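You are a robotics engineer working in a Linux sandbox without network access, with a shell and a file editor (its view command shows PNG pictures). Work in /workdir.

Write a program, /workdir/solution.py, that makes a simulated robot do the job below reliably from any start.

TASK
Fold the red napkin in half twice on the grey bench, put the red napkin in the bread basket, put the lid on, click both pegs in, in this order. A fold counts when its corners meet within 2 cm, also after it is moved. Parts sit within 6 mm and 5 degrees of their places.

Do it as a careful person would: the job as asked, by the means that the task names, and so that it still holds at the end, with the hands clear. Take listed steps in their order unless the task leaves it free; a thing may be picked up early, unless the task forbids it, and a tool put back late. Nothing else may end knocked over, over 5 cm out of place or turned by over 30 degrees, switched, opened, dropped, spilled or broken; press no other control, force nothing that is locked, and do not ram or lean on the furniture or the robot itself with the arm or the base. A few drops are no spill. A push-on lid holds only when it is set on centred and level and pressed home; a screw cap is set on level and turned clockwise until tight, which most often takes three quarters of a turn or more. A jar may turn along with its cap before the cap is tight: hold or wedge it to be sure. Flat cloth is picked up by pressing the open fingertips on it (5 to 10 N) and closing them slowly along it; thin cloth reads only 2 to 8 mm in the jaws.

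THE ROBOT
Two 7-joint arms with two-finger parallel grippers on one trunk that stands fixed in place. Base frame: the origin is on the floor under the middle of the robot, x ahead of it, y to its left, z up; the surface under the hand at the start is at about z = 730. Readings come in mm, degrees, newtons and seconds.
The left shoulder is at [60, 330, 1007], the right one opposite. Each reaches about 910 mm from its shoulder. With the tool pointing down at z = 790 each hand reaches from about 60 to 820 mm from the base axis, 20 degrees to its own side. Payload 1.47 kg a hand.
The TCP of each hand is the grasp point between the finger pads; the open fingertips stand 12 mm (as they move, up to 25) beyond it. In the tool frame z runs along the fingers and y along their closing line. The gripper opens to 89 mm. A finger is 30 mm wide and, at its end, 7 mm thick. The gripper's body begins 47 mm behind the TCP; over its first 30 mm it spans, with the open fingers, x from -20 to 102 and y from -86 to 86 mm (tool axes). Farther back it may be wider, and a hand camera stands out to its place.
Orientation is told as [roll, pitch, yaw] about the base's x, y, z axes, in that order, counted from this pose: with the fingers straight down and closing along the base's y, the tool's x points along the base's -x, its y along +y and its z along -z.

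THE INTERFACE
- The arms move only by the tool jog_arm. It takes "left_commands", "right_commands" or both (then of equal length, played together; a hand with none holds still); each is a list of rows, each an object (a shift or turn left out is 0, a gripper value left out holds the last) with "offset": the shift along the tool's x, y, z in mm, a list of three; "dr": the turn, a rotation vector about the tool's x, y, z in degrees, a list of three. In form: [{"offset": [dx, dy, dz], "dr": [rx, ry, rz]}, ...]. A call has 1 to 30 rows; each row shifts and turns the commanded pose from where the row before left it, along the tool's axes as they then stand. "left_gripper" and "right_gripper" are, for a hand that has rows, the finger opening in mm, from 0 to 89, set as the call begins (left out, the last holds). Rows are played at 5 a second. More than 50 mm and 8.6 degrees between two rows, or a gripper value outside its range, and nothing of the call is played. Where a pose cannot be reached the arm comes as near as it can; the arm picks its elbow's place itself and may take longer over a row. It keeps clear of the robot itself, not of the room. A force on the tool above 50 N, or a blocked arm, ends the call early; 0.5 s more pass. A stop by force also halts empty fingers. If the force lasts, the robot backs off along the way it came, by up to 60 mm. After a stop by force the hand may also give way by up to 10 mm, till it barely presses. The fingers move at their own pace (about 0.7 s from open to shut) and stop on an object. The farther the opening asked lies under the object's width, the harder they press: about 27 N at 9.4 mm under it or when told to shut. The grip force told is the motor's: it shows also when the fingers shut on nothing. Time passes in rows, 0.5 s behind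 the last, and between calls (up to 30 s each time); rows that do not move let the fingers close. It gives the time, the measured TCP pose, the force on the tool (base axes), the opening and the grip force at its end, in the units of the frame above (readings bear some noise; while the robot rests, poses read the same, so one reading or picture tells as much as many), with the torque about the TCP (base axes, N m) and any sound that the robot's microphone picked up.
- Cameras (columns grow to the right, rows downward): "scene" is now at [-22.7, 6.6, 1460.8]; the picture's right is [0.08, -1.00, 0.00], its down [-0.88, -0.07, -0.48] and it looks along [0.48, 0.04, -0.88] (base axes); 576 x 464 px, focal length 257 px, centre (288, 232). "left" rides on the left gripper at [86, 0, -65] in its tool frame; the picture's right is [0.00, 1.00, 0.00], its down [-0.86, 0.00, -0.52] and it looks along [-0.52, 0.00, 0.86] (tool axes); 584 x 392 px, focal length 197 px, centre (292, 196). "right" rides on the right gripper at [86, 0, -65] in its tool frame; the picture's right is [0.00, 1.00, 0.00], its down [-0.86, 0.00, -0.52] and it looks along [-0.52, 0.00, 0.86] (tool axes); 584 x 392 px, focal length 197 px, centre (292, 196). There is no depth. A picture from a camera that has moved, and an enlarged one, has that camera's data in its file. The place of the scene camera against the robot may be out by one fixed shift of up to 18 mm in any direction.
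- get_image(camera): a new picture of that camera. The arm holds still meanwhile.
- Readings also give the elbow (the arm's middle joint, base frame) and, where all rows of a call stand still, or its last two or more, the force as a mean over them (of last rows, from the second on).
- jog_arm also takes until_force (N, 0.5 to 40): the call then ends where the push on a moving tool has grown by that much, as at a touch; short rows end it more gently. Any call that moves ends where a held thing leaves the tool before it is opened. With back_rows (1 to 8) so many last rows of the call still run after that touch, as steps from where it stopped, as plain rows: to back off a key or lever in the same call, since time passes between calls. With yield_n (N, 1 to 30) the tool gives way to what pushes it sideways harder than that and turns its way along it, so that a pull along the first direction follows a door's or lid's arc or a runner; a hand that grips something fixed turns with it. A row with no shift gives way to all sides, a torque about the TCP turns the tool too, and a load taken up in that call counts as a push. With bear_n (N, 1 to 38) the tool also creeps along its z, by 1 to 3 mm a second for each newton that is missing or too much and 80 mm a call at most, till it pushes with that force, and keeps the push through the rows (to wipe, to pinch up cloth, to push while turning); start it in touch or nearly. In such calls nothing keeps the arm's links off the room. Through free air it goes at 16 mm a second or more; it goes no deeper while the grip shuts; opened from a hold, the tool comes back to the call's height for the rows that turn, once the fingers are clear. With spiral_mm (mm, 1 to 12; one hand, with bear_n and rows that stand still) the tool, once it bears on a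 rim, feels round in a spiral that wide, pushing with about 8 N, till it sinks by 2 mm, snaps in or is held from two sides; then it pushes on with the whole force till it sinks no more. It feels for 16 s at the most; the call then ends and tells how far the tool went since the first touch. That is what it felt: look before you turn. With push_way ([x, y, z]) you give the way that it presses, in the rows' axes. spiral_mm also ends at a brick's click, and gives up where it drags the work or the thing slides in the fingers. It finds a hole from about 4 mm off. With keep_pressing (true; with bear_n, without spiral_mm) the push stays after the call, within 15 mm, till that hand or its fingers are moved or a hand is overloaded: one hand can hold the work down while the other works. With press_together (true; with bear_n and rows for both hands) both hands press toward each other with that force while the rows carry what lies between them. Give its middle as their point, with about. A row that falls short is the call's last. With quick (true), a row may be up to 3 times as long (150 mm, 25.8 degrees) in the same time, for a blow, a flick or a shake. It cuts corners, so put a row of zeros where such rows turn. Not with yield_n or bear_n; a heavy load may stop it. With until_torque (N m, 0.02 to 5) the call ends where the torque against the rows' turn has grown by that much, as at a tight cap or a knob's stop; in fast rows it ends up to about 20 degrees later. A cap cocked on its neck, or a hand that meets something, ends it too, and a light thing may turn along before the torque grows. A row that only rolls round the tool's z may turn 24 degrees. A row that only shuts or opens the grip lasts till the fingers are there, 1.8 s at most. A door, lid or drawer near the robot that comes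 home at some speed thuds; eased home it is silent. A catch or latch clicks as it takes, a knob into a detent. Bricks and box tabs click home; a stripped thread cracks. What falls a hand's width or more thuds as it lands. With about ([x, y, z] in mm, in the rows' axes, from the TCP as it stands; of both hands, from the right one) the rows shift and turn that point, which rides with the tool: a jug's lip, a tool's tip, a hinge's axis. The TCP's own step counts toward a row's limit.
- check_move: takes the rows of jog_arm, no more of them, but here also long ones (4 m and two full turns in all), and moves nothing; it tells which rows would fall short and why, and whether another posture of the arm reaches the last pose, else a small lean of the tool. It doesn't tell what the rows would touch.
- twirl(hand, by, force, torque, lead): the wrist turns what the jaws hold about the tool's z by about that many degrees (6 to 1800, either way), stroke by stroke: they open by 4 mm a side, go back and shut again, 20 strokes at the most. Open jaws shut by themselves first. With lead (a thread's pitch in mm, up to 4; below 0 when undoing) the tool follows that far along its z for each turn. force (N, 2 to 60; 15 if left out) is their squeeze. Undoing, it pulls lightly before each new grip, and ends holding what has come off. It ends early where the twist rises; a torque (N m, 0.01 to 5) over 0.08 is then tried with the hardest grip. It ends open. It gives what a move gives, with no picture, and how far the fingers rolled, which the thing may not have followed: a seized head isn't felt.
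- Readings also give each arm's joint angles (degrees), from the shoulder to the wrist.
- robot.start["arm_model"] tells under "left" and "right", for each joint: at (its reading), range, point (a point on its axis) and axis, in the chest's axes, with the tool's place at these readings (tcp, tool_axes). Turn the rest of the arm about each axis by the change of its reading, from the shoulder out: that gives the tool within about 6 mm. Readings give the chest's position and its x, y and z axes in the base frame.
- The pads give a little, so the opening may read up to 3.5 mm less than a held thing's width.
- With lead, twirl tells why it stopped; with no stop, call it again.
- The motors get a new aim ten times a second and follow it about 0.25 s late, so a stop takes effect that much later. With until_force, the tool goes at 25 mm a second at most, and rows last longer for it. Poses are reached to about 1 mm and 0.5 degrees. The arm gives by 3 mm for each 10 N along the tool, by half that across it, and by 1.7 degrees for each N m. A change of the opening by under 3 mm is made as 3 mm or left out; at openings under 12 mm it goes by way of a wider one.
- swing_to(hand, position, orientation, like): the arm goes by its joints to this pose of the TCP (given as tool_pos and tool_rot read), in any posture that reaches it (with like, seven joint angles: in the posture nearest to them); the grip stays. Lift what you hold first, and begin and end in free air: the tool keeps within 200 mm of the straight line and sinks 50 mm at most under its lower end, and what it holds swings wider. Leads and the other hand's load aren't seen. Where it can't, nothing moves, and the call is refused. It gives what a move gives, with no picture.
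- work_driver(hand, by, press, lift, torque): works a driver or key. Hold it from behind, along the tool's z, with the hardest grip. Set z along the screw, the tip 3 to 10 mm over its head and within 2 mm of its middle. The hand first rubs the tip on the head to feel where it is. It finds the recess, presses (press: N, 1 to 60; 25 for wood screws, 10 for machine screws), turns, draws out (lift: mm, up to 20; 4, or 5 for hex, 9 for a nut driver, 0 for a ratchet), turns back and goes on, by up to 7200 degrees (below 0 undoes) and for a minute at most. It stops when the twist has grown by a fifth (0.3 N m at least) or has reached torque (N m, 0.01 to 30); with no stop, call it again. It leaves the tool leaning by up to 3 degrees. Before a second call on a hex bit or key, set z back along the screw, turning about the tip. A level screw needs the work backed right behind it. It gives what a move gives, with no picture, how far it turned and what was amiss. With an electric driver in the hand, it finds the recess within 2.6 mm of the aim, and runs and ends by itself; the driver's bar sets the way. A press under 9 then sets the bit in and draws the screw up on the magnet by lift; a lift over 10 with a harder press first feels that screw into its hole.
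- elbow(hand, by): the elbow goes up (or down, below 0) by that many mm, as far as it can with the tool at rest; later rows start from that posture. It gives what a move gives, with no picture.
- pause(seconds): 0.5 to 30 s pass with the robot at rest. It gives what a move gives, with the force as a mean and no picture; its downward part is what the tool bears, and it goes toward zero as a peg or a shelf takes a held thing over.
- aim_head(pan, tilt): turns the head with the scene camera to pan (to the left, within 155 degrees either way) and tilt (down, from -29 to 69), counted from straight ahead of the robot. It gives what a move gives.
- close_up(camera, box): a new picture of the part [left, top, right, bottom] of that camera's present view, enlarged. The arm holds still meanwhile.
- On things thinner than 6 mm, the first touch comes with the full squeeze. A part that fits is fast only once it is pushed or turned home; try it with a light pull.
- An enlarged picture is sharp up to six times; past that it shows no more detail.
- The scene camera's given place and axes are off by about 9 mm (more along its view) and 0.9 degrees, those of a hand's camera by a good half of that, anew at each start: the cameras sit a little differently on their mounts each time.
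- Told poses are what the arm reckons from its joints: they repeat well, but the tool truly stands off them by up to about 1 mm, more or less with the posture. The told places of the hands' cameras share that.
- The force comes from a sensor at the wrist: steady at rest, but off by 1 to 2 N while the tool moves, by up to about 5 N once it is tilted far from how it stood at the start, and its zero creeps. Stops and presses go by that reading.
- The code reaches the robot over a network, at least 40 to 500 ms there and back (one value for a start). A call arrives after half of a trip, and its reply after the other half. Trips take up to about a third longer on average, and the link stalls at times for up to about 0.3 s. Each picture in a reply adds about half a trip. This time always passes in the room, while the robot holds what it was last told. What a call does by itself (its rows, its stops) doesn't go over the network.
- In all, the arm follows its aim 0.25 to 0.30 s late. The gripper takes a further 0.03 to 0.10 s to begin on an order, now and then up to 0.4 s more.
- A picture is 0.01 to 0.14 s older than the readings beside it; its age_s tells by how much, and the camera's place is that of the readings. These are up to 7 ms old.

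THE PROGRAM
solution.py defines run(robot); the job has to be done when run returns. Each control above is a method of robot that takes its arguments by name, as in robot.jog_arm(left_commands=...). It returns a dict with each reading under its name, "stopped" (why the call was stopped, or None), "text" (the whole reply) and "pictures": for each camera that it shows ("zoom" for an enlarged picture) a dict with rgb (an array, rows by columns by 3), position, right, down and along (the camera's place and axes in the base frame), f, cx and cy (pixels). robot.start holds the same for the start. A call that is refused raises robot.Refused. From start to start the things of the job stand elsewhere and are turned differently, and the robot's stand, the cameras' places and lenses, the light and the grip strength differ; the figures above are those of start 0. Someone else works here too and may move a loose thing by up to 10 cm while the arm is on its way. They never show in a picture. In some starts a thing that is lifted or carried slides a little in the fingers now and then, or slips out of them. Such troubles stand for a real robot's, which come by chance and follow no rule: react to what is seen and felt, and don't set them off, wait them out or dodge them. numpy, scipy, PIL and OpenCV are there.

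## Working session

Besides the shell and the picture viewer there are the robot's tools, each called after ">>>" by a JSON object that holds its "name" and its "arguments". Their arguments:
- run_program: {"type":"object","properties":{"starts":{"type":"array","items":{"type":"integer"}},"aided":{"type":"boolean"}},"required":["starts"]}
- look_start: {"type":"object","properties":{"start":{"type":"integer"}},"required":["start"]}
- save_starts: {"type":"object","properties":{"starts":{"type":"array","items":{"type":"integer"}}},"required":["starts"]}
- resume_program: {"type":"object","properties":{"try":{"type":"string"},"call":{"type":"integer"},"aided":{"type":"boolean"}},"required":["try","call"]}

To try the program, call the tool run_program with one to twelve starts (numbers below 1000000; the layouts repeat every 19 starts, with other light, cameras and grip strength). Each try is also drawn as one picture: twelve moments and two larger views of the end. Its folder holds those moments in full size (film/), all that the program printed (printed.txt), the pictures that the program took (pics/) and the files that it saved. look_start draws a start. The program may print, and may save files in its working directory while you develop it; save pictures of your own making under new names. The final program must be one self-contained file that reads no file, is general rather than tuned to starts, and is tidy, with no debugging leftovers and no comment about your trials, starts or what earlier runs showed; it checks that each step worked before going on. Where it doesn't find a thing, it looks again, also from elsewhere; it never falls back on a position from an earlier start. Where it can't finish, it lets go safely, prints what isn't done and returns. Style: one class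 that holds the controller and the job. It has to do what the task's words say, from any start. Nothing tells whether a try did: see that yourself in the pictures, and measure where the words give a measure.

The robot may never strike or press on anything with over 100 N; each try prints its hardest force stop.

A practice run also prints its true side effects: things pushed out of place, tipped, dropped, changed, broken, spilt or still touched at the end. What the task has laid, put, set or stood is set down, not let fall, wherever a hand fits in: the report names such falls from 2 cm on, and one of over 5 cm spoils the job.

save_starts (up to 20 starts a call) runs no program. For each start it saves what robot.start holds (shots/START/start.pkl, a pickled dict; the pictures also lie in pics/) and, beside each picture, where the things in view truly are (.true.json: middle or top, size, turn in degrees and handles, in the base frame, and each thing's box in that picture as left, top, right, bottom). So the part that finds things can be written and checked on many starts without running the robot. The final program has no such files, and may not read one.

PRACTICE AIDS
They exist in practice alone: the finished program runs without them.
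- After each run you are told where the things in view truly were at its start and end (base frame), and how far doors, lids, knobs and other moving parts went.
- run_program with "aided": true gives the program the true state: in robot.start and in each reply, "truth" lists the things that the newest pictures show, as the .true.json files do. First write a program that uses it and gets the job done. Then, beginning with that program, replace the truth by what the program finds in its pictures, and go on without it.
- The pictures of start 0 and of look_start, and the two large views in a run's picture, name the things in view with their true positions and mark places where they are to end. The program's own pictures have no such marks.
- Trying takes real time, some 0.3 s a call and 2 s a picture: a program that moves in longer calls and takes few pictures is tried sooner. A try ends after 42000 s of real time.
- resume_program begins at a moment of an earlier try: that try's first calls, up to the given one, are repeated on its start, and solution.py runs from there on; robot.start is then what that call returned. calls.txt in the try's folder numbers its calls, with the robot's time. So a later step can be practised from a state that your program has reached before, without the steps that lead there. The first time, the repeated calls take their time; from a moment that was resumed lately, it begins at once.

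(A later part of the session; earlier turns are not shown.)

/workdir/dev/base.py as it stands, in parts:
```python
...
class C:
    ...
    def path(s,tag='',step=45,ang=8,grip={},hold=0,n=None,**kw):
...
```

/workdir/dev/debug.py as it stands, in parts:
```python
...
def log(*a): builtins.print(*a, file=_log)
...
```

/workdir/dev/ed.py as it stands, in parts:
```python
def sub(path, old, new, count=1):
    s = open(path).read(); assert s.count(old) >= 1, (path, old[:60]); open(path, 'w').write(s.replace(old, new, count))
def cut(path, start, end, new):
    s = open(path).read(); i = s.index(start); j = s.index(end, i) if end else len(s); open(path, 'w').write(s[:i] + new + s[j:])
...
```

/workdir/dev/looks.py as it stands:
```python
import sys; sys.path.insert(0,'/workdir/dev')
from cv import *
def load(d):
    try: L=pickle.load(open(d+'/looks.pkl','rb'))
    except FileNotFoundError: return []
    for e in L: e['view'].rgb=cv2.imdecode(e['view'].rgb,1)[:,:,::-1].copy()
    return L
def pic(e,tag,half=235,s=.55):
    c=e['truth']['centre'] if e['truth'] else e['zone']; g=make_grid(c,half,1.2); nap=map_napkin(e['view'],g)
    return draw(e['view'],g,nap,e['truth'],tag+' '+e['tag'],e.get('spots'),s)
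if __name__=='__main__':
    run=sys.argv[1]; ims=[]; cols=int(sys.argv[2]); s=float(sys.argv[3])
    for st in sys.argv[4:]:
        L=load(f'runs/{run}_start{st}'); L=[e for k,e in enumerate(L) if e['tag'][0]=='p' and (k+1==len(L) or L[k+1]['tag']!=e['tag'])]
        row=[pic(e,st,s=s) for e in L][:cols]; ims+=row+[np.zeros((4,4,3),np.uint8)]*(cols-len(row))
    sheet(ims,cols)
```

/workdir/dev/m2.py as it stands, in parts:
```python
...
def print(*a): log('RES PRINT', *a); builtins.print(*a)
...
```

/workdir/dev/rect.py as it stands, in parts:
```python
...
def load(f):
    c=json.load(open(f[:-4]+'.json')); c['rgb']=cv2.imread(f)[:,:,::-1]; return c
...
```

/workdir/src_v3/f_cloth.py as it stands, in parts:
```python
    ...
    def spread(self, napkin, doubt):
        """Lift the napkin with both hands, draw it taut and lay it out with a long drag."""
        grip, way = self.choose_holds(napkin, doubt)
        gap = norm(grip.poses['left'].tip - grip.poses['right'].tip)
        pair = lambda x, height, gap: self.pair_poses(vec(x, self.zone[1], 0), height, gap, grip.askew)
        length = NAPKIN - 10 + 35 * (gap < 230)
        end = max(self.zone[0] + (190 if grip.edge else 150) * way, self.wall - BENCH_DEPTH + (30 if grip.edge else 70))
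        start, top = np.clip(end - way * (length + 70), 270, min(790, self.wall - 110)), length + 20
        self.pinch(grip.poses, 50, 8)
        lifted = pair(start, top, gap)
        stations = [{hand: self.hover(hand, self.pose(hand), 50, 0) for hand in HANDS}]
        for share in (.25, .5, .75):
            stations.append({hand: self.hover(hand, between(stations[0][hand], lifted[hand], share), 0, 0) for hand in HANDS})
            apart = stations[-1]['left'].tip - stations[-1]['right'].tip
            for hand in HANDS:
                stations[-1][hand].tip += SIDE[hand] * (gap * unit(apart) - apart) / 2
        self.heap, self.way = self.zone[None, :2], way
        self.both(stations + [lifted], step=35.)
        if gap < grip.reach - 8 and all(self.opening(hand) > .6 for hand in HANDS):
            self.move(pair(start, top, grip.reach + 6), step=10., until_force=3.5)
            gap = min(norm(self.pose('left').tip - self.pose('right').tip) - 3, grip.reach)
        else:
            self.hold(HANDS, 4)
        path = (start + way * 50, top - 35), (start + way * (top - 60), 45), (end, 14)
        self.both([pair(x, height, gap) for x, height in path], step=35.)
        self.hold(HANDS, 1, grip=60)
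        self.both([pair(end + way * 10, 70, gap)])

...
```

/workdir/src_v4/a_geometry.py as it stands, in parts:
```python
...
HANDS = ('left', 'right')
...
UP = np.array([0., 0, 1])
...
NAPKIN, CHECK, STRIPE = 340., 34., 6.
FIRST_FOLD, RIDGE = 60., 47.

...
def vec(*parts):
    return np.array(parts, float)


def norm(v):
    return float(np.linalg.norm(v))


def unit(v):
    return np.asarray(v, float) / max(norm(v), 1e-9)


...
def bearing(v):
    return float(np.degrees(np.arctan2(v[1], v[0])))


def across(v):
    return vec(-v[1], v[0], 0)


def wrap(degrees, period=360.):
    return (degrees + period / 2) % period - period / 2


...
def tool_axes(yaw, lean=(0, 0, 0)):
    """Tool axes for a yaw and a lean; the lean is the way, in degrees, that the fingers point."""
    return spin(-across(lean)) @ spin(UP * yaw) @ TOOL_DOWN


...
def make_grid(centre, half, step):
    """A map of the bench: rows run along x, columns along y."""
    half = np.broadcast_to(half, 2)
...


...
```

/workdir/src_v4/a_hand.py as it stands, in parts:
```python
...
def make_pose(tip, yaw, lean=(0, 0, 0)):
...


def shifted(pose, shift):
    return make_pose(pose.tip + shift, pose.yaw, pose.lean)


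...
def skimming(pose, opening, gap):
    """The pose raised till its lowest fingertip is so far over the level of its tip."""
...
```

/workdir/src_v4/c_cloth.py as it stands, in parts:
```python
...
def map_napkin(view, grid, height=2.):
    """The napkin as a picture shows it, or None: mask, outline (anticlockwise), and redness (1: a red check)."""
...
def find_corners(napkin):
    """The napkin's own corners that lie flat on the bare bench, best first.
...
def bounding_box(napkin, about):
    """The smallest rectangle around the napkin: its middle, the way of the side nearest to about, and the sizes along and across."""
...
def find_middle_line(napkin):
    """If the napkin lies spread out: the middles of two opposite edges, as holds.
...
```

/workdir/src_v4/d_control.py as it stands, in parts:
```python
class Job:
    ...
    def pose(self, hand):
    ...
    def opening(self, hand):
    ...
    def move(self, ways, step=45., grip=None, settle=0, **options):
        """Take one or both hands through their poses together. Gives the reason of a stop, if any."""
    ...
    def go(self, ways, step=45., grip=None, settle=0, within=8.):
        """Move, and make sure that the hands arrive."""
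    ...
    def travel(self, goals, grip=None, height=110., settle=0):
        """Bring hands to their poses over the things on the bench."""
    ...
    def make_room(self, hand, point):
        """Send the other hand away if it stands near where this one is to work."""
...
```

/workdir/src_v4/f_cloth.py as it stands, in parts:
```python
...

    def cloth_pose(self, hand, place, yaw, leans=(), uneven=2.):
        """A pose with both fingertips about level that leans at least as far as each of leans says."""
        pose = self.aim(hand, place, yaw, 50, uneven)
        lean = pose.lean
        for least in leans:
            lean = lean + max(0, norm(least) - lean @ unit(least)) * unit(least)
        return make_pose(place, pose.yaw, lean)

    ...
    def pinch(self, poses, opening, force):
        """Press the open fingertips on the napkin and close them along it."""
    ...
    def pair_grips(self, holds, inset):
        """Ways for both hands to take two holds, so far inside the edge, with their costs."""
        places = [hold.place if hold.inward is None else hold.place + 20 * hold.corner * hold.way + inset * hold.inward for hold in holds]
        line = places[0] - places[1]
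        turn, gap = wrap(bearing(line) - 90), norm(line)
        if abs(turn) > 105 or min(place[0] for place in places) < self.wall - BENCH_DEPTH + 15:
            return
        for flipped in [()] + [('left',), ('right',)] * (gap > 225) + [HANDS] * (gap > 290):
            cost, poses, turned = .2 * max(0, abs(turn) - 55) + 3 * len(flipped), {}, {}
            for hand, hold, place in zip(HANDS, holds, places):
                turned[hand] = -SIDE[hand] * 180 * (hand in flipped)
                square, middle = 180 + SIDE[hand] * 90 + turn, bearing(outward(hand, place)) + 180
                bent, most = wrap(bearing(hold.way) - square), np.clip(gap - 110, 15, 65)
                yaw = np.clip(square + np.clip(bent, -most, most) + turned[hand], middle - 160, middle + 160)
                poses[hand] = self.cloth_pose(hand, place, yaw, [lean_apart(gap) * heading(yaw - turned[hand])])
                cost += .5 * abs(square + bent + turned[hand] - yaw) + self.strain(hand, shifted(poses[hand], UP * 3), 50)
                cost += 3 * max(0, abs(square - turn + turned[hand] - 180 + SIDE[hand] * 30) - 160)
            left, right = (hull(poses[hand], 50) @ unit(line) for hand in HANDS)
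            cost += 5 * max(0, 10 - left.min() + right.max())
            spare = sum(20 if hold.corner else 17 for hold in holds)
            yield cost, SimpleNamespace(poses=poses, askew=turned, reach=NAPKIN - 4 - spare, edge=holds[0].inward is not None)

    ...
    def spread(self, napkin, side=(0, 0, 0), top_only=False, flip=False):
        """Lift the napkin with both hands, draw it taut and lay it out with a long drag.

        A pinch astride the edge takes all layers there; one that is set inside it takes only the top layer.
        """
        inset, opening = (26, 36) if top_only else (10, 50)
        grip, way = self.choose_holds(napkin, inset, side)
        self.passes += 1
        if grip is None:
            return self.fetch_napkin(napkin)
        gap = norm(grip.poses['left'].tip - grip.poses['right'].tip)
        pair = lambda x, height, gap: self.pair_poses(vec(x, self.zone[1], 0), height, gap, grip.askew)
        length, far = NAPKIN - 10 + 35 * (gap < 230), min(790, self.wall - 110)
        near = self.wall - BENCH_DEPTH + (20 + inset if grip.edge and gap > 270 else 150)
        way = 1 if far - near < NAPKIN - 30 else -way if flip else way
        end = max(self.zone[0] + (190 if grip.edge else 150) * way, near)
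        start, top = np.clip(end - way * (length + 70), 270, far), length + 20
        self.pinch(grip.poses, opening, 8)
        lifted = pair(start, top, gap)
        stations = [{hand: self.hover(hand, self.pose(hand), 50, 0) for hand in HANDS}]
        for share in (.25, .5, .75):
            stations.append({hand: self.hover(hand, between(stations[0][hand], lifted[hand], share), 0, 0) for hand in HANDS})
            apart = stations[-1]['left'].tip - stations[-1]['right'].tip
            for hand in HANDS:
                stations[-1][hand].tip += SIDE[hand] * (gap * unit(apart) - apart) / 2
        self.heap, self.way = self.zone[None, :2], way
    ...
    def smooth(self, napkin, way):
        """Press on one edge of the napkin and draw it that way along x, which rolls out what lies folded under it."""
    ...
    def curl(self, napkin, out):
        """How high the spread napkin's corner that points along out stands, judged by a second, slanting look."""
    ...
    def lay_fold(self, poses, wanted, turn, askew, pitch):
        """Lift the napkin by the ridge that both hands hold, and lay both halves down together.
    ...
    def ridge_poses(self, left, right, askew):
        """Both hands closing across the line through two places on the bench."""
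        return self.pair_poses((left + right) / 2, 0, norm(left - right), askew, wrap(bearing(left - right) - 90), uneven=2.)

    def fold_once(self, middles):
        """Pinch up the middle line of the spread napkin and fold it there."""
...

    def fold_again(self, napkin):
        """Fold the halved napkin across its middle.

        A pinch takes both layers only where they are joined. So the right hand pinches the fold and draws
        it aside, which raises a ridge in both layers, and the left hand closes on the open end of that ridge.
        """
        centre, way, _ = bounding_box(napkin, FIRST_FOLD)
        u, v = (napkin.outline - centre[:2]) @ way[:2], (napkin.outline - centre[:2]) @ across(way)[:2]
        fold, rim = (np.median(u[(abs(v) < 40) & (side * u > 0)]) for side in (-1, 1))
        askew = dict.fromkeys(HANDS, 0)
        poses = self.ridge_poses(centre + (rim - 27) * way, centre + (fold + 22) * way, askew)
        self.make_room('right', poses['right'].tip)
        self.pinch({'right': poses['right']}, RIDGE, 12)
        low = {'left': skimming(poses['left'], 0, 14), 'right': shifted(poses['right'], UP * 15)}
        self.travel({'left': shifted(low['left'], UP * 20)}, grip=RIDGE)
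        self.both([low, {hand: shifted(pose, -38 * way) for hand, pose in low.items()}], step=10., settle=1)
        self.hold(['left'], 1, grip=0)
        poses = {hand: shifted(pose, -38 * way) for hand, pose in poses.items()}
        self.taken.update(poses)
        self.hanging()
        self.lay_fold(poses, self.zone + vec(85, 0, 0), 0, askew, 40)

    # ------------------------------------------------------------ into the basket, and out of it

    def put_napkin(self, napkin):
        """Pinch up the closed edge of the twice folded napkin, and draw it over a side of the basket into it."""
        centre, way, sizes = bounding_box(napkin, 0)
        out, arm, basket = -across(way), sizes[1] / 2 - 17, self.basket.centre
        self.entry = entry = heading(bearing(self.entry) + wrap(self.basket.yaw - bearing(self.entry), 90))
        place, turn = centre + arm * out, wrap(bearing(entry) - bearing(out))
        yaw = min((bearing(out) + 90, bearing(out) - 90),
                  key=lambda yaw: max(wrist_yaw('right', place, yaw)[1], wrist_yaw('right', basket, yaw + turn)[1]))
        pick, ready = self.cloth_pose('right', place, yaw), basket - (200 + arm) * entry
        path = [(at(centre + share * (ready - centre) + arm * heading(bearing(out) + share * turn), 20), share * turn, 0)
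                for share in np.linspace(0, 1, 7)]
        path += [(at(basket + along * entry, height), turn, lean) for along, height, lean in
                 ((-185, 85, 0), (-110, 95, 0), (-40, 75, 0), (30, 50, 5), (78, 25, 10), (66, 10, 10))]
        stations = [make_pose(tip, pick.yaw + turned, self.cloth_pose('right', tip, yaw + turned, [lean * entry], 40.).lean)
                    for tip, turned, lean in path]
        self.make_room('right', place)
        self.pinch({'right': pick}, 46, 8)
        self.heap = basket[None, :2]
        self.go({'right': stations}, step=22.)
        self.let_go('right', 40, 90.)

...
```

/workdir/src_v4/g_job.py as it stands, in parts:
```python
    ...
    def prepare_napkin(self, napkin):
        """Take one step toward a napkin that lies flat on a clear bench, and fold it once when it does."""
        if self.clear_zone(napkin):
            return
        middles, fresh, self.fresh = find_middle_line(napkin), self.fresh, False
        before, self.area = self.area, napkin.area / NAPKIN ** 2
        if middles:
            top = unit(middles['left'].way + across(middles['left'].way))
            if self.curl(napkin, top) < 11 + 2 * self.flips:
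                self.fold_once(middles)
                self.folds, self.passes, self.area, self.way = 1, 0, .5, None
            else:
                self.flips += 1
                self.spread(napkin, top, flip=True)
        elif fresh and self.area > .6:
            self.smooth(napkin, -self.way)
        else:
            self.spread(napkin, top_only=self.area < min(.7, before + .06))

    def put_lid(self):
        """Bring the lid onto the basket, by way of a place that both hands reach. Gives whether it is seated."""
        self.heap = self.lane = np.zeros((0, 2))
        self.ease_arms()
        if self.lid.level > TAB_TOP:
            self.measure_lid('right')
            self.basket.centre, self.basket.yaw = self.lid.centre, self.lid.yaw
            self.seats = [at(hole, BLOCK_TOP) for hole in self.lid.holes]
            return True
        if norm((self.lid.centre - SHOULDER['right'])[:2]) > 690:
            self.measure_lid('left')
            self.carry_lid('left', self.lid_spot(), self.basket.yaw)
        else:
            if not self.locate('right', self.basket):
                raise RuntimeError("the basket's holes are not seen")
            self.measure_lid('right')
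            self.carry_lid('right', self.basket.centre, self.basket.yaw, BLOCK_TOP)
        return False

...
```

```bash
cd /workdir; cat > dev/cop.py <<'E'
import sys,re,glob,numpy as np
sys.path.insert(0,'/workdir/dev')
exec(open('/workdir/src/a_geometry.py').read())
rx=re.compile(r'\s+(.) \[(.*?)\] y(\S+) l\[(.*?)\] F\[(.*?)\](?:\[(.*?)\])? o(\S+)/(\S+)')
rows=[]
for run in sys.argv[1:]:
  for d in sorted(glob.glob(f'/workdir/runs/{run}_*')):
    calls=[]
    for l in open(d+'/log.txt'):
        if l.startswith('#'): calls.append([l,{}])
        elif (m:=rx.match(l)) and calls: calls[-1][1][m[1]]=m
    for k,(l,hs) in enumerate(calls):
        if 'pinch/hold' in l and 'press/hold' in calls[k-1][0]:
            kind=calls[k-1][0].split()[3].split('/')[0]
            nxt=next(c for c in calls[k+1:] if 'bear_n' not in c[0])
            for h in hs:
                m=calls[k-1][1][h]; lean=vec(*map(float,m[4].split()),0); A=tool_axes(float(m[3]),lean)
                F=A.T@vec(*map(float,m[5].split(','))); T=A.T@vec(*map(float,m[6].split(',')))*1000
                cop=(T[0]+23*F[1])/F[2]
                rows.append((kind,d[-7:],l.split()[0],h,round(float(m[7])),round(lean@A[:,1],1),round(lean@A[:,0]),round(-F[2],1),round(cop),float(nxt[1][h][7]),float(nxt[1][h][8])))
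import pickle; pickle.dump(rows,open('/tmp/cop.pkl','wb'))
for kind in sorted({r[0] for r in rows}):
    R=sorted([r for r in rows if r[0]==kind],key=lambda r:r[8]); print(kind,len(R))
    if kind!='spread': print('   ',' '.join(f'{r[8]}({r[5]:g}):{r[9]}' for r in R))
    else:
        for op in (36,50):
            Q=[r for r in R if (r[4]<43)==(op==36)]
            for a,b in ((-99,-35),(-35,-25),(-25,-15),(-15,-5),(-5,5),(5,15),(15,25),(25,35),(35,99)):
                S=[r for r in Q if a<=r[8]<b]; print('   op',op,a,b,len(S),'miss',sum(r[9]<1.3 for r in S),'mean lean',np.mean([r[5] for r in S]).round(1) if S else '')
E
python3 dev/cop.py 099 089
```

```text
fetch_napkin 5
    -26(0):2.4 -23(0):1.9 -6(0):2.0 -2(0):2.0 -1(0):1.9
fold_again 22
    -7(-0.2):2.7 -7(0.1):3.0 -4(-0.7):2.0 -4(0.1):2.4 -4(-0.4):3.7 -3(-0.4):2.4 -1(-0.4):2.8 1(0.2):4.0 2(0.1):2.4 3(-0.2):3.5 3(0.1):2.9 4(-0.4):3.6 10(-0.4):1.9 11(0.1):1.9 11(-0.4):3.6 11(0.1):2.9 12(0.1):3.6 13(-0.4):2.7 14(0.4):2.9 16(-0.2):2.4 18(-0.2):3.6 22(-0.4):2.7
fold_once 70
    -22(0):2.3 -15(0):2.4 -12(0):2.0 -11(0):1.9 -10(0):2.4 -10(0):2.2 -10(0):2.0 -6(0):2.0 -6(0):2.4 -6(0):2.0 -6(-0):2.4 -5(0):2.4 -3(0):2.4 -2(0):2.4 -2(0):2.0 -1(-0.1):2.4 0(0):0.8 1(0):2.2 1(0):2.4 3(0):2.4 3(0):2.4 3(0):2.5 3(0):1.9 4(0):2.4 4(0):2.4 5(0):2.4 5(0):2.0 6(0):2.0 7(0):2.4 7(0):2.4 7(0):2.4 8(0):2.1 8(0):2.4 8(0):2.4 9(0):2.3 10(0):2.0 10(0):2.4 10(0):2.4 10(0):2.2 12(0):2.4 12(0):2.0 12(0):2.4 12(0):1.9 13(0):2.3 13(0):2.1 13(0):2.4 14(0):2.4 14(0):2.4 14(0):2.4 14(0):2.0 16(0):2.4 16(0):2.4 16(0):2.4 16(0):1.9 17(0):2.0 17(0):2.4 17(0):1.9 17(0):1.9 18(0):2.4 18(0):2.0 18(0):2.5 21(0):2.4 23(0):1.9 24(0):2.3 24(0):2.4 25(0):2.4 29(0):1.9 34(-1.2):0.0 41(-2.3):0.0 47(-2.4):1.6
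put_napkin 10
    -32(0):1.5 -31(-1):3.0 -29(0):4.8 -21(0):2.8 -19(0):4.3 -3(0):3.6 -2(0):4.0 -2(0):5.6 1(0):4.3 11(0):4.8
spread 334
   op 36 -99 -35 0 miss 0 mean lean 
   op 36 -35 -25 5 miss 3 mean lean 0.0
   op 36 -25 -15 11 miss 2 mean lean 0.3
   op 36 -15 -5 14 miss 2 mean lean -0.0
   op 36 -5 5 8 miss 0 mean lean -0.0
   op 36 5 15 14 miss 6 mean lean -0.1
   op 36 15 25 15 miss 3 mean lean -0.1
   op 36 25 35 6 miss 2 mean lean -0.3
   op 36 35 99 1 miss 0 mean lean 0.0
   op 50 -99 -35 14 miss 0 mean lean 0.3
   op 50 -35 -25 49 miss 2 mean lean -0.0
   op 50 -25 -15 29 miss 1 mean lean -0.2
   op 50 -15 -5 30 miss 0 mean lean -0.2
   op 50 -5 5 17 miss 0 mean lean -0.1
   op 50 5 15 21 miss 0 mean lean 0.1
   op 50 15 25 29 miss 2 mean lean 0.0
   op 50 25 35 55 miss 4 mean lean -0.0
   op 50 35 99 16 miss 0 mean lean 0.1
uncover 1
    0(0):2.4
```

```bash
cd /workdir; cat dev/tags.py dev/zoomc.py; grep "RES half\|RES p4s\|RES curl" runs/099_start32/log.txt; python3 - <<'E'
import pickle,cv2,numpy as np,sys
sys.path.insert(0,'/workdir/dev')
ims=[]
for s,tags in ((32,('p4s','half')),(27,('half',)),(22,('quarter',)),(31,('quarter',)),(36,('quarter',))):
    L=pickle.load(open(f'/workdir/runs/099_start{s}/looks.pkl','rb'))
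    for t in tags:
        l=[l for l in L if l['tag']==t][0]; im=cv2.imdecode(l['view'].rgb,1); cv2.putText(im,f'{s} {t}',(4,22),0,.8,(0,255,255),2)
        v=l['view']
        for k,q in enumerate(l['truth']['own_corners']):
            d=(np.array(q)-v.place)@v.axes; uv=v.centre+v.f*d[:2]/d[2]; cv2.circle(im,tuple(int(x) for x in uv),3,(255,0,0),1); cv2.putText(im,str(k),(int(uv[0])+4+8*k,int(uv[1])),0,.4,(255,255,0),1)
        ims.append(im)
cv2.imwrite('/workdir/view/m.png',np.vstack([np.hstack(ims[:3]),np.hstack(ims[3:])]))
E
```

```text
# tags.py RUN COLS SCALE HALF tag,tag starts...
import sys; sys.path.insert(0,'/workdir/dev')
from looks import *
run=sys.argv[1]; cols=int(sys.argv[2]); s=float(sys.argv[3]); half=float(sys.argv[4]); tags=sys.argv[5].split(','); ims=[]
for d in sorted(glob.glob(f'runs/{run}_*')):
    st=d.split('start')[-1]
    if sys.argv[6:] and st not in sys.argv[6:]: continue
    for e in load(d):
        if e['tag'] in tags: ims.append(pic(e,st,half,s))
sheet(ims,cols)
# zoomc.py RUN HALF SCALE COLS start:index:corner ...
import sys; sys.path.insert(0,'/workdir/dev')
from looks import *
run=sys.argv[1]; half=float(sys.argv[2]); s=float(sys.argv[3]); ims=[]
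for a in sys.argv[5:]:
    st,tag,n,c=a.split(':'); e=[e for e in load(f'runs/{run}_start{st}') if e['tag']==tag][int(n)]
    g=make_grid(np.array(e['truth']['own_corners'][int(c)]),half,.3); ims.append(draw(e['view'],g,None,e['truth'],a,None,s))
sheet(ims,int(sys.argv[4]))
RES p4s call 158 t 372 sides 343 342 334 326 diag 482 468 open 1.0 top 26.0
RES curl call 160 t 380 sides 343 342 334 326 diag 482 468 open 1.0 top 26.0
RES half call 175 t 428 sides 344 15 310 56 diag 346 310 open 0.51 top 18.0
RES p4s call 250 t 623 sides 333 341 319 316 diag 483 440 open 0.97 top 27.0
```

View /workdir/view/m.png

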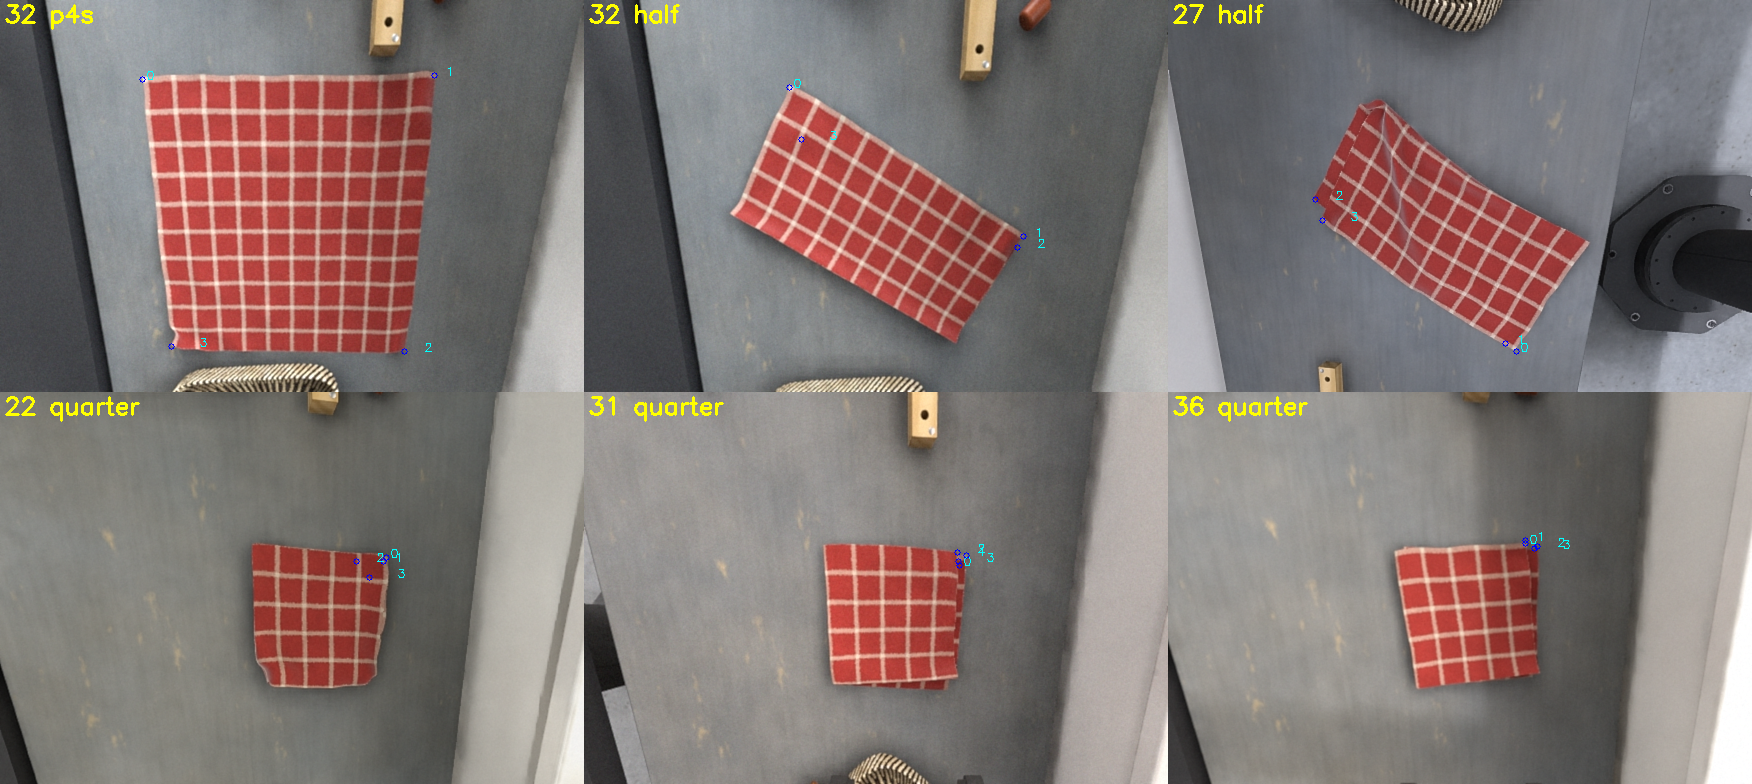

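```bash
cd /workdir; python3 - <<'E'
import pickle,glob,numpy as np
from scipy import spatial
for d in sorted(glob.glob('runs/089_*')+glob.glob('runs/099_*')):
    L=pickle.load(open(d+'/looks.pkl','rb')); prev=None
    for l in L:
        if not l['truth']: continue
        Q=np.array(l['truth']['own_corners']); D=spatial.distance.squareform(spatial.distance.pdist(Q))
        if l['tag'][0]=='p': prev=Q
        if l['tag'] in('half','quarter'):
            if l['tag']=='half':
                j=np.argsort(D,1)[:,1]; w=np.array([.5,.866,0]); s=np.array([-.866,.5,0]); txt=''
                for a in range(4):
                    b=j[a]
                    if a<b:
                        t,u=(a,b) if Q[a,2]>Q[b,2] else (b,a); txt+=f' top c{t} z{Q[t,2]-730:.0f} bot c{u} z{Q[u,2]-730:.0f} out {(Q[u]-Q[t])@w:.0f} side {(Q[u]-Q[t])@s:.0f} |'
                print(d[5:],'half',int(np.sort(D,1)[:,1].max()),'flat z',(prev[:,2]-730).astype(int),txt)
            else:
                o=np.argsort(Q[:,2]); print(d[5:],'   quarter',int(D.max()),' '.join(f'c{k}({Q[k,0]-Q[o[-1],0]:.0f},{Q[k,1]-Q[o[-1],1]:.0f},{Q[k,2]-730:.0f})' for k in o))
E
```

```text
089_start20 half 6 flat z [1 9 1 1]  top c3 z1 bot c0 z1 out 4 side 6 | top c1 z5 bot c2 z3 out -4 side -1 |
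089_start20    quarter 13 c0(2,-1,1) c3(9,-7,1) c2(5,-6,5) c1(0,0,8)
089_start21 half 17 flat z [ 1 16  1 14]  top c1 z17 bot c0 z1 out 3 side 6 | top c2 z2 bot c3 z1 out -1 side 3 |
089_start21 half 8 flat z [8 1 6 1]  top c0 z11 bot c3 z4 out -3 side -2 | top c2 z1 bot c1 z1 out 1 side -2 |
089_start21    quarter 76 c1(-57,51,1) c2(-37,43,1) c0(-4,11,8) c3(0,0,8)
089_start22 half 19 flat z [ 1 15  1  7]  top c1 z14 bot c0 z1 out 3 side 15 | top c3 z1 bot c2 z1 out -0 side -6 |
089_start22 half 18 flat z [ 1 16  1 10]  top c1 z15 bot c0 z1 out 2 side 13 | top c3 z1 bot c2 z1 out 2 side -3 |
089_start22 half 19 flat z [ 1 16  1 10]  top c1 z15 bot c0 z1 out 1 side 14 | top c3 z1 bot c2 z1 out -1 side -0 |
089_start23 half 7 flat z [1 4 8 1]  top c1 z3 bot c0 z1 out -2 side 7 | top c2 z7 bot c3 z3 out -6 side 2 |
089_start23    quarter 32 c1(-26,-18,0) c0(3,-3,1) c3(3,-5,3) c2(0,0,8)
089_start24 half 6 flat z [1 3 1 2]  top c0 z4 bot c3 z3 out -4 side -2 | top c1 z5 bot c2 z1 out -1 side -5 |
089_start24    quarter 11 c0(1,-2,1) c3(8,-6,1) c2(6,-3,2) c1(0,0,7)
089_start24 half 6 flat z [ 2 -1  1  6]  top c0 z7 bot c1 z6 out -2 side -0 | top c3 z9 bot c2 z5 out -2 side 4 |
089_start24    quarter 13 c3(-7,-5,1) c2(3,-8,1) c1(5,-6,6) c0(0,0,7)
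089_start25 half 22 flat z [ 2 19  1  6]  top c0 z8 bot c3 z7 out -6 side -4 | top c1 z20 bot c2 z2 out 7 side -12 |
089_start25 half 24 flat z [ 9  1  9 11]  top c0 z8 bot c1 z1 out 2 side -8 | top c3 z11 bot c2 z1 out -9 side -20 |
089_start26 half 7 flat z [1 1 1 1]  top c1 z1 bot c0 z1 out -5 side 5 | top c3 z1 bot c2 z1 out 2 side -3 |
089_start26    quarter 17 c0(-1,3,1) c1(-15,7,1) c3(0,-1,2) c2(0,0,3)
089_start27 half 12 flat z [10  1  1  3]  top c0 z4 bot c3 z1 out -2 side -12 | top c1 z2 bot c2 z1 out 0 side -10 |
089_start27 half 46 flat z [10  1  1  3]  top c0 z1 bot c3 z0 out -21 side -11 | top c2 z20 bot c1 z3 out -35 side -26 | top c2 z20 bot c3 z0 out -17 side 27 |
089_start28 half 17 flat z [1 1 1 2]  top c3 z1 bot c0 z1 out 1 side 12 | top c1 z2 bot c2 z1 out -11 side -13 |
089_start28 half 13 flat z [4 6 1 7]  top c3 z7 bot c0 z1 out -9 side 8 | top c2 z1 bot c1 z1 out -1 side 2 |
089_start28    quarter 28 c0(24,6,1) c1(27,8,1) c2(24,11,1) c3(0,0,1)
089_start29 half 7 flat z [1 1 1 1]  top c0 z2 bot c3 z1 out -2 side -7 | top c2 z1 bot c1 z1 out 2 side 5 |
089_start29    quarter 12 c0(-4,1,1) c3(4,-4,1) c1(-6,3,3) c2(0,0,3)
089_start30 half 9 flat z [ 1 10  1  9]  top c1 z11 bot c0 z5 out -3 side 7 | top c3 z1 bot c2 z1 out 2 side -5 |
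089_start30    quarter 13 c0(1,-4,1) c1(-11,2,1) c2(-6,6,1) c3(0,0,1)
099_start19 half 13 flat z [1 1 1 1]  top c3 z2 bot c0 z1 out -3 side 2 | top c2 z1 bot c1 z1 out -14 side -2 |
099_start19 half 2 flat z [1 1 1 1]  top c3 z1 bot c0 z1 out -1 side -3 | top c2 z1 bot c1 z1 out -0 side 1 |
099_start19    quarter 50 c1(-28,20,2) c3(-25,17,2) c2(-45,23,4) c0(0,0,6)
099_start21 half 9 flat z [1 2 1 5]  top c0 z7 bot c3 z1 out -2 side -7 | top c1 z4 bot c2 z1 out -1 side -9 |
099_start21    quarter 49 c0(-15,13,1) c2(25,-16,6) c3(-8,9,7) c1(0,0,13)
099_start22 half 9 flat z [10  1  5  1]  top c1 z2 bot c0 z1 out 8 side -4 | top c2 z15 bot c3 z13 out -2 side -0 |
099_start22    quarter 41 c0(7,5,1) c2(-34,0,1) c3(-16,-19,1) c1(0,0,7)
099_start25 half 7 flat z [1 9 1 1]  top c3 z1 bot c0 z1 out 4 side 0 | top c1 z9 bot c2 z3 out -4 side -2 |
099_start25    quarter 23 c0(-6,4,1) c3(15,-7,1) c2(16,-5,4) c1(0,0,12)
099_start25 half 12 flat z [1 1 1 1]  top c0 z2 bot c3 z1 out 7 side 10 | top c2 z1 bot c1 z1 out -3 side -7 |
099_start25 half 26 flat z [1 1 1 1]  top c3 z1 bot c0 z1 out -6 side -25 | top c2 z1 bot c1 z1 out -10 side 9 |
099_start27 half 29 flat z [1 0 1 6]  top c1 z1 bot c0 z1 out 2 side 19 | top c3 z6 bot c2 z5 out -19 side -23 |
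099_start31 half 8 flat z [1 1 5 1]  top c3 z1 bot c0 z1 out -1 side 9 | top c2 z5 bot c1 z4 out 2 side -3 |
099_start31    quarter 16 c0(-5,-9,1) c3(-7,-5,1) c2(-11,5,8) c1(0,0,14)
099_start32 half 56 flat z [ 1  1  1 26]  top c3 z1 bot c0 z1 out 42 side 37 | top c1 z3 bot c2 z1 out -15 side -2 |
099_start33 half 2 flat z [4 1 1 3]  top c3 z2 bot c0 z1 out -1 side -2 | top c2 z2 bot c1 z1 out -2 side -0 |
099_start33    quarter 13 c2(-8,0,1) c0(1,-1,4) c1(4,-4,4) c3(0,0,5)
099_start34 half 14 flat z [ 1  3 21  1]  top c0 z3 bot c3 z1 out -3 side -5 | top c1 z4 bot c2 z1 out -11 side -9 |
099_start34    quarter 150 c0(-32,40,1) c2(-2,-107,1) c3(-48,-77,1) c1(0,0,2)
099_start34 half 13 flat z [ 9 10  1  1]  top c0 z8 bot c3 z6 out -8 side -1 | top c1 z11 bot c2 z2 out 2 side -10 |
099_start34    quarter 23 c0(6,-2,1) c3(15,-9,1) c2(13,1,12) c1(0,0,17)
099_start35 half 5 flat z [1 1 9 1]  top c3 z1 bot c0 z1 out 3 side 2 | top c1 z2 bot c2 z1 out 3 side -4 |
099_start35    quarter 8 c0(2,3,1) c3(7,-2,1) c2(4,2,2) c1(0,0,5)
099_start36 half 12 flat z [1 7 1 1]  top c3 z1 bot c0 z1 out 1 side 5 | top c1 z8 bot c2 z1 out -4 side -9 |
099_start36    quarter 18 c0(2,-2,1) c3(15,-7,1) c2(17,-6,5) c1(0,0,10)
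099_start37 half 5 flat z [ 1  1 11  1]  top c3 z1 bot c0 z1 out 4 side 3 | top c2 z1 bot c1 z1 out 2 side 1 |
099_start37    quarter 9 c0(-4,4,1) c3(2,-3,1) c1(-4,3,2) c2(0,0,3)
```

```bash
cd /workdir; cat dev/ed.py; cat > /tmp/e.py <<'E'
import sys; sys.path.insert(0,'/workdir/dev')
from ed import *
s=open(F).read()
a=s.index('    def fold_again'); b=s.index('    # ------------------------------------------------------------ into the basket')
s=s[:a]+'''    def pinch_fold(self, pose, way):
        """Pinch both layers of the halved napkin where they are joined; a pinch that takes only one is spread again."""
        for outward_by in (0, 2, -3):
            self.pinch({'right': shifted(pose, -outward_by * way)}, RIDGE, 12)
            if self.opening('right') > 2.6:
                return
            self.move({'right': shifted(self.pose('right'), -UP * 12)}, step=4., until_force=6)
            self.hold(['right'], 2, bear_n=10)
            self.hold(['right'], 4, grip=RIDGE, bear_n=10)
        raise RuntimeError('only one layer of the napkin was caught')

    def fold_again(self, napkin):
        """Fold the halved napkin across its middle.

        A pinch takes both layers only where they are joined. So the right hand pinches the fold and draws
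        it aside, which raises a ridge in both layers, and the left hand closes on the open end of that ridge.
        """
        centre, way, _ = bounding_box(napkin, FIRST_FOLD)
        u, v = (napkin.outline - centre[:2]) @ way[:2], (napkin.outline - centre[:2]) @ across(way)[:2]
        fold, rim = (np.median(u[(abs(v) < 40) & (side * u > 0)]) for side in (-1, 1))
        askew = dict.fromkeys(HANDS, 0)
        poses = self.ridge_poses(centre + (rim - 25) * way, centre + (fold + 17) * way, askew)
        self.make_room('right', poses['right'].tip)
        self.pinch_fold(poses['right'], way)
        eased = make_pose(poses['right'].tip + UP * 15, poses['right'].yaw, poses['right'].lean - 8 * way)
        self.go({'right': [eased, shifted(eased, -DRAW * way)]}, step=10.)
        poses = {hand: shifted(pose, -DRAW * way) for hand, pose in poses.items()}
        self.travel({'left': skimming(poses['left'], 0, 40)}, grip=RIDGE, height=90.)
        self.go({'left': skimming(poses['left'], 0, 10)}, step=12., settle=1)
        self.hold(['left'], 1, grip=0)
        self.taken.update(poses)
        if not 3. < self.opening('left') < 8:
            raise RuntimeError('the ridge in the napkin was missed')
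        self.lay_fold(poses, self.zone + vec(85, 0, 0), 0, askew, 40)

'''+s[b:]
open(F,'w').write(s)
sub(G,"FIRST_FOLD, RIDGE = 60., 47.","FIRST_FOLD, RIDGE, DRAW = 60., 47., 50.")
sub(F,"wrap(bearing(left - right) - 90), uneven=2.)","wrap(bearing(left - right) - 90), uneven=0.)")
sub(F,"def cloth_pose(self, hand, place, yaw, leans=(), uneven=2.):","def cloth_pose(self, hand, place, yaw, leans=(), uneven=1.):")
sub(F,"pick, ready = self.cloth_pose('right', place, yaw), basket","pick, ready = self.cloth_pose('right', place, yaw, [-2.5 * out], 0.), basket")
sub(F,"""        self.pinch({'right': pick}, 46, 8)
""","""        self.pinch({'right': pick}, 46, 8)
        if self.opening('right') < 3.9:
            raise RuntimeError('not all layers of the napkin were caught')
""")
sub(F,"""        places = [hold.place if hold.inward is None else hold.place + 20 * hold.corner * hold.way + inset * hold.inward for hold in holds]
""","""        places = [hold.place if hold.inward is None else hold.place + (10 + inset) * hold.corner * hold.way + inset * hold.inward
                  for hold in holds]
""")
sub(F,"spare = sum(20 if hold.corner else 17 for hold in holds)","spare = sum(10 + inset if hold.corner else 17 for hold in holds)")
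sub(F,"inset, opening = (26, 36) if top_only else (10, 50)\n","inset = 24 if top_only else 10\n")
sub(F,"self.pinch(grip.poses, opening, 8)","self.pinch(grip.poses, 50, 8)")
E
python3 /tmp/e.py; sed -n '/def pair_grips/,/yield cost/p' src/f_cloth.py | head -8
```

```text
def sub(path, old, new, count=1):
    s = open(path).read(); assert s.count(old) >= 1, (path, old[:60]); open(path, 'w').write(s.replace(old, new, count))
def cut(path, start, end, new):
    s = open(path).read(); i = s.index(start); j = s.index(end, i) if end else len(s); open(path, 'w').write(s[:i] + new + s[j:])
G, H, B, C, D, E, F, J = ['/workdir/src/' + n + '.py' for n in 'a_geometry a_hand b_things c_cloth d_control e_rigid f_cloth g_job'.split()]
    def pair_grips(self, holds, inset):
        """Ways for both hands to take two holds, so far inside the edge, with their costs."""
        places = [hold.place if hold.inward is None else hold.place + (10 + inset) * hold.corner * hold.way + inset * hold.inward
                  for hold in holds]
        line = places[0] - places[1]
        turn, gap = wrap(bearing(line) - 90), norm(line)
        if abs(turn) > 105 or min(place[0] for place in places) < self.wall - BENCH_DEPTH + 15:
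            return
```

```bash
cd /workdir; cat > /tmp/e.py <<'E'
import sys; sys.path.insert(0,'/workdir/dev')
from ed import *
cut(J,"        middles, fresh, self.fresh =","    def put_lid",'''        middles, area, fresh, self.fresh = find_middle_line(napkin), napkin.area / NAPKIN ** 2, self.fresh, False
        if middles:
            top = unit(middles['left'].way + across(middles['left'].way))
            curled = next((out for out, most in ((top, 11), (-top, 14)) if self.curl(napkin, out) > most + 2 * self.flips), None)
            if curled is None:
                self.fold_once(middles)
                self.folds, self.passes, self.area, self.way = 1, 0, .5, None
            else:
                self.flips += 1
                self.spread(napkin, curled, flip=True)
        elif fresh and area > .6:
            self.smooth(napkin, -self.way)
        else:
            before, self.area = self.area, area
            self.spread(napkin, top_only=area < min(.7, before + .06))

''')
E
python3 /tmp/e.py; cat dev/looks.py | head -30; cat > /tmp/t.py <<'E'
import sys; sys.path.insert(0,'/workdir/dev')
from looks import *
for d in sorted(glob.glob('runs/099_*')+glob.glob('runs/089_*')):
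    for e in load(d):
        if e['tag'][0]!='p' or not e['truth'] or e['truth']['lies_open']<.96: continue
        Q=np.array(e['truth']['own_corners']); nap=map_napkin(e['view'],make_grid(Q.mean(0),(290,250),1.2))
        if not nap: continue
        m=find_middle_line(nap)
        if not m: continue
        top=unit(m['left'].way+across(m['left'].way)); k=int(np.argmax(Q@top))
        cs=sorted([(int(np.argmin(np.linalg.norm(Q-c.tip,axis=1))),np.round(c.creaminess,2).tolist()) for c in find_corners(nap) if c.fit>.74])
        print(d[5:],e['tag'],'top',k,'' if k%2 else 'WRONG',cs)
E
python3 /tmp/t.py
```

```text
import sys; sys.path.insert(0,'/workdir/dev')
from cv import *
def load(d):
    try: L=pickle.load(open(d+'/looks.pkl','rb'))
    except FileNotFoundError: return []
    for e in L: e['view'].rgb=cv2.imdecode(e['view'].rgb,1)[:,:,::-1].copy()
    return L
def pic(e,tag,half=235,s=.55):
    c=e['truth']['centre'] if e['truth'] else e['zone']; g=make_grid(c,half,1.2); nap=map_napkin(e['view'],g)
    return draw(e['view'],g,nap,e['truth'],tag+' '+e['tag'],e.get('spots'),s)
if __name__=='__main__':
    run=sys.argv[1]; ims=[]; cols=int(sys.argv[2]); s=float(sys.argv[3])
    for st in sys.argv[4:]:
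        L=load(f'runs/{run}_start{st}'); L=[e for k,e in enumerate(L) if e['tag'][0]=='p' and (k+1==len(L) or L[k+1]['tag']!=e['tag'])]
        row=[pic(e,st,s=s) for e in L][:cols]; ims+=row+[np.zeros((4,4,3),np.uint8)]*(cols-len(row))
    sheet(ims,cols)
089_start20 p3 top 1  [(0, [0.48, 0.15]), (1, [0.22, -0.42]), (2, [-0.38, -0.76]), (3, [-0.45, 0.65])]
089_start21 p2 top 1  [(0, [-0.51, 0.58]), (1, [0.01, -0.57]), (2, [-0.52, -0.39]), (3, [-0.49, 0.37])]
089_start21 p6 top 0 WRONG [(0, [-0.17, 0.41]), (1, [-0.5, -0.11]), (2, [-0.89, -0.65]), (3, [-0.47, -1.05])]
089_start22 p3s top 1  [(0, [-0.08, -0.01]), (1, [0.34, -0.55]), (2, [-0.46, -0.47]), (3, [-0.5, 0.27])]
089_start22 p1s top 1  [(0, [0.38, 0.46]), (1, [0.37, -0.49]), (2, [-0.41, -0.53]), (3, [-0.44, 0.55])]
089_start22 p1s top 1  [(0, [0.43, 0.27]), (1, [0.5, -0.54]), (2, [-0.39, -0.52]), (3, [-0.45, 0.55])]
089_start23 p3s top 1  [(0, [0.21, 0.39]), (1, [-0.3, -0.46]), (2, [-0.52, -1.12]), (3, [-0.38, 0.3])]
089_start24 p1s top 1  [(0, [0.42, 0.29]), (1, [0.5, -0.5]), (2, [-0.48, -0.44]), (3, [-0.64, -0.39])]
089_start24 p3 top 3  [(0, [0.65, -0.21]), (1, [0.72, -0.48]), (2, [-0.39, -0.57]), (3, [-0.42, 0.55])]
089_start25 p2s top 1  [(0, [0.37, 0.31]), (1, [0.21, -0.52]), (2, [-0.39, -0.48]), (3, [-0.68, 0.64])]
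089_start25 p6s top 3  [(0, [0.35, 0.34]), (1, [-0.5, 0.39]), (2, [-0.58, -0.47]), (3, [-0.34, -0.54])]
089_start26 p2s top 1  [(0, [0.29, 0.66]), (1, [0.67, -0.42]), (2, [-0.46, -0.48]), (3, [-0.47, 0.63])]
089_start28 p1s top 1  [(0, [0.35, 0.4]), (1, [0.27, -0.49]), (2, [-0.66, -0.56]), (3, [-0.44, 0.44])]
089_start28 p7s top 3  [(0, [-0.01, 0.25]), (1, [-0.48, 0.68]), (2, [-0.43, -0.55]), (3, [0.48, -0.38])]
089_start29 p1s top 1  [(0, [0.3, 0.46]), (1, [0.21, -0.43]), (2, [-0.46, -0.79]), (3, [-0.45, 0.47])]
089_start30 p3s top 1  [(0, [0.4, 0.41]), (1, [-0.28, -0.52]), (2, [-0.44, -0.43]), (3, [-0.45, 0.67])]
099_start19 p2s top 3  [(0, [0.38, 0.36]), (1, [-0.37, -0.41]), (2, [-0.39, -0.59]), (3, [-0.44, 0.48])]
099_start19 p1s top 3  [(0, [0.18, 0.11]), (1, [-0.31, -0.48]), (2, [-0.54, -0.44]), (3, [-0.4, 0.23])]
099_start21 p4s top 1  [(0, [0.02, 0.16]), (1, [0.41, -0.46]), (2, [-0.45, -0.41]), (3, [-0.48, -0.47])]
099_start22 p5s top 3  [(0, [0.31, 0.18]), (1, [0.2, -0.45]), (2, [-0.45, -0.47]), (3, [-0.53, 0.01])]
099_start22 p5s top 3  [(0, [0.34, -0.2]), (1, [0.25, -0.45]), (2, [-0.49, -0.38]), (3, [-0.54, -0.1])]
099_start22 p8s top 1  [(0, [0.36, 0.67]), (1, [-0.56, 0.57]), (2, [-0.57, -0.45]), (3, [-0.56, -0.65])]
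099_start25 p2s top 1  [(0, [0.5, 0.29]), (1, [0.42, -0.55]), (2, [-0.56, -0.46]), (3, [-0.45, 0.8])]
099_start25 p5s top 3  [(0, [0.4, 0.18]), (1, [-0.23, -0.4]), (2, [-0.57, -0.45]), (3, [-0.4, 0.59])]
099_start27 p4 top 3  [(0, [0.5, 0.59]), (1, [-0.58, 0.21]), (2, [-0.31, -0.36]), (3, [0.5, -0.38])]
099_start27 p8s top 3  [(0, [0.33, 0.11]), (1, [-0.55, 0.34]), (2, [-0.46, -0.46]), (3, [0.2, -0.43])]
099_start27 p9s top 3  [(0, [0.51, 0.34]), (1, [-0.65, 0.41]), (2, [-0.4, -0.48]), (3, [0.06, -0.44])]
099_start31 p6s top 2 WRONG [(0, [0.24, 0.26]), (1, [-0.61, -0.27]), (2, [-0.42, -0.51]), (3, [-0.38, -0.46])]
099_start32 p4s top 1  [(0, [0.18, 0.41]), (1, [0.52, -0.45]), (2, [-0.47, -0.56]), (3, [-0.49, -0.26])]
099_start33 p2s top 3  [(0, [0.31, 0.52]), (1, [-0.41, -0.57]), (2, [-0.42, -0.53]), (3, [-0.44, 0.74])]
099_start35 p4s top 1  [(0, [0.19, 0.61]), (1, [-0.43, -0.4]), (2, [-0.45, -0.45]), (3, [-0.48, 0.12])]
099_start36 p1s top 1  [(0, [0.48, 0.14]), (1, [0.36, -0.54]), (2, [-0.45, -0.5]), (3, [-0.48, 0.19])]
099_start36 p3s top 1  [(0, [0.57, 0.09]), (1, [-0.52, -0.56]), (2, [-0.45, -0.42]), (3, [-0.46, 0.57])]
099_start36 p7s top 2 WRONG [(0, [0.38, -0.24]), (1, [-0.48, -0.51]), (2, [-0.41, -0.39]), (3, [-0.53, -0.54])]
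099_start37 p4 top 1  [(0, [0.52, 0.02]), (1, [-0.23, -0.36]), (2, [-0.48, -0.82]), (3, [-0.4, 0.5])]
```

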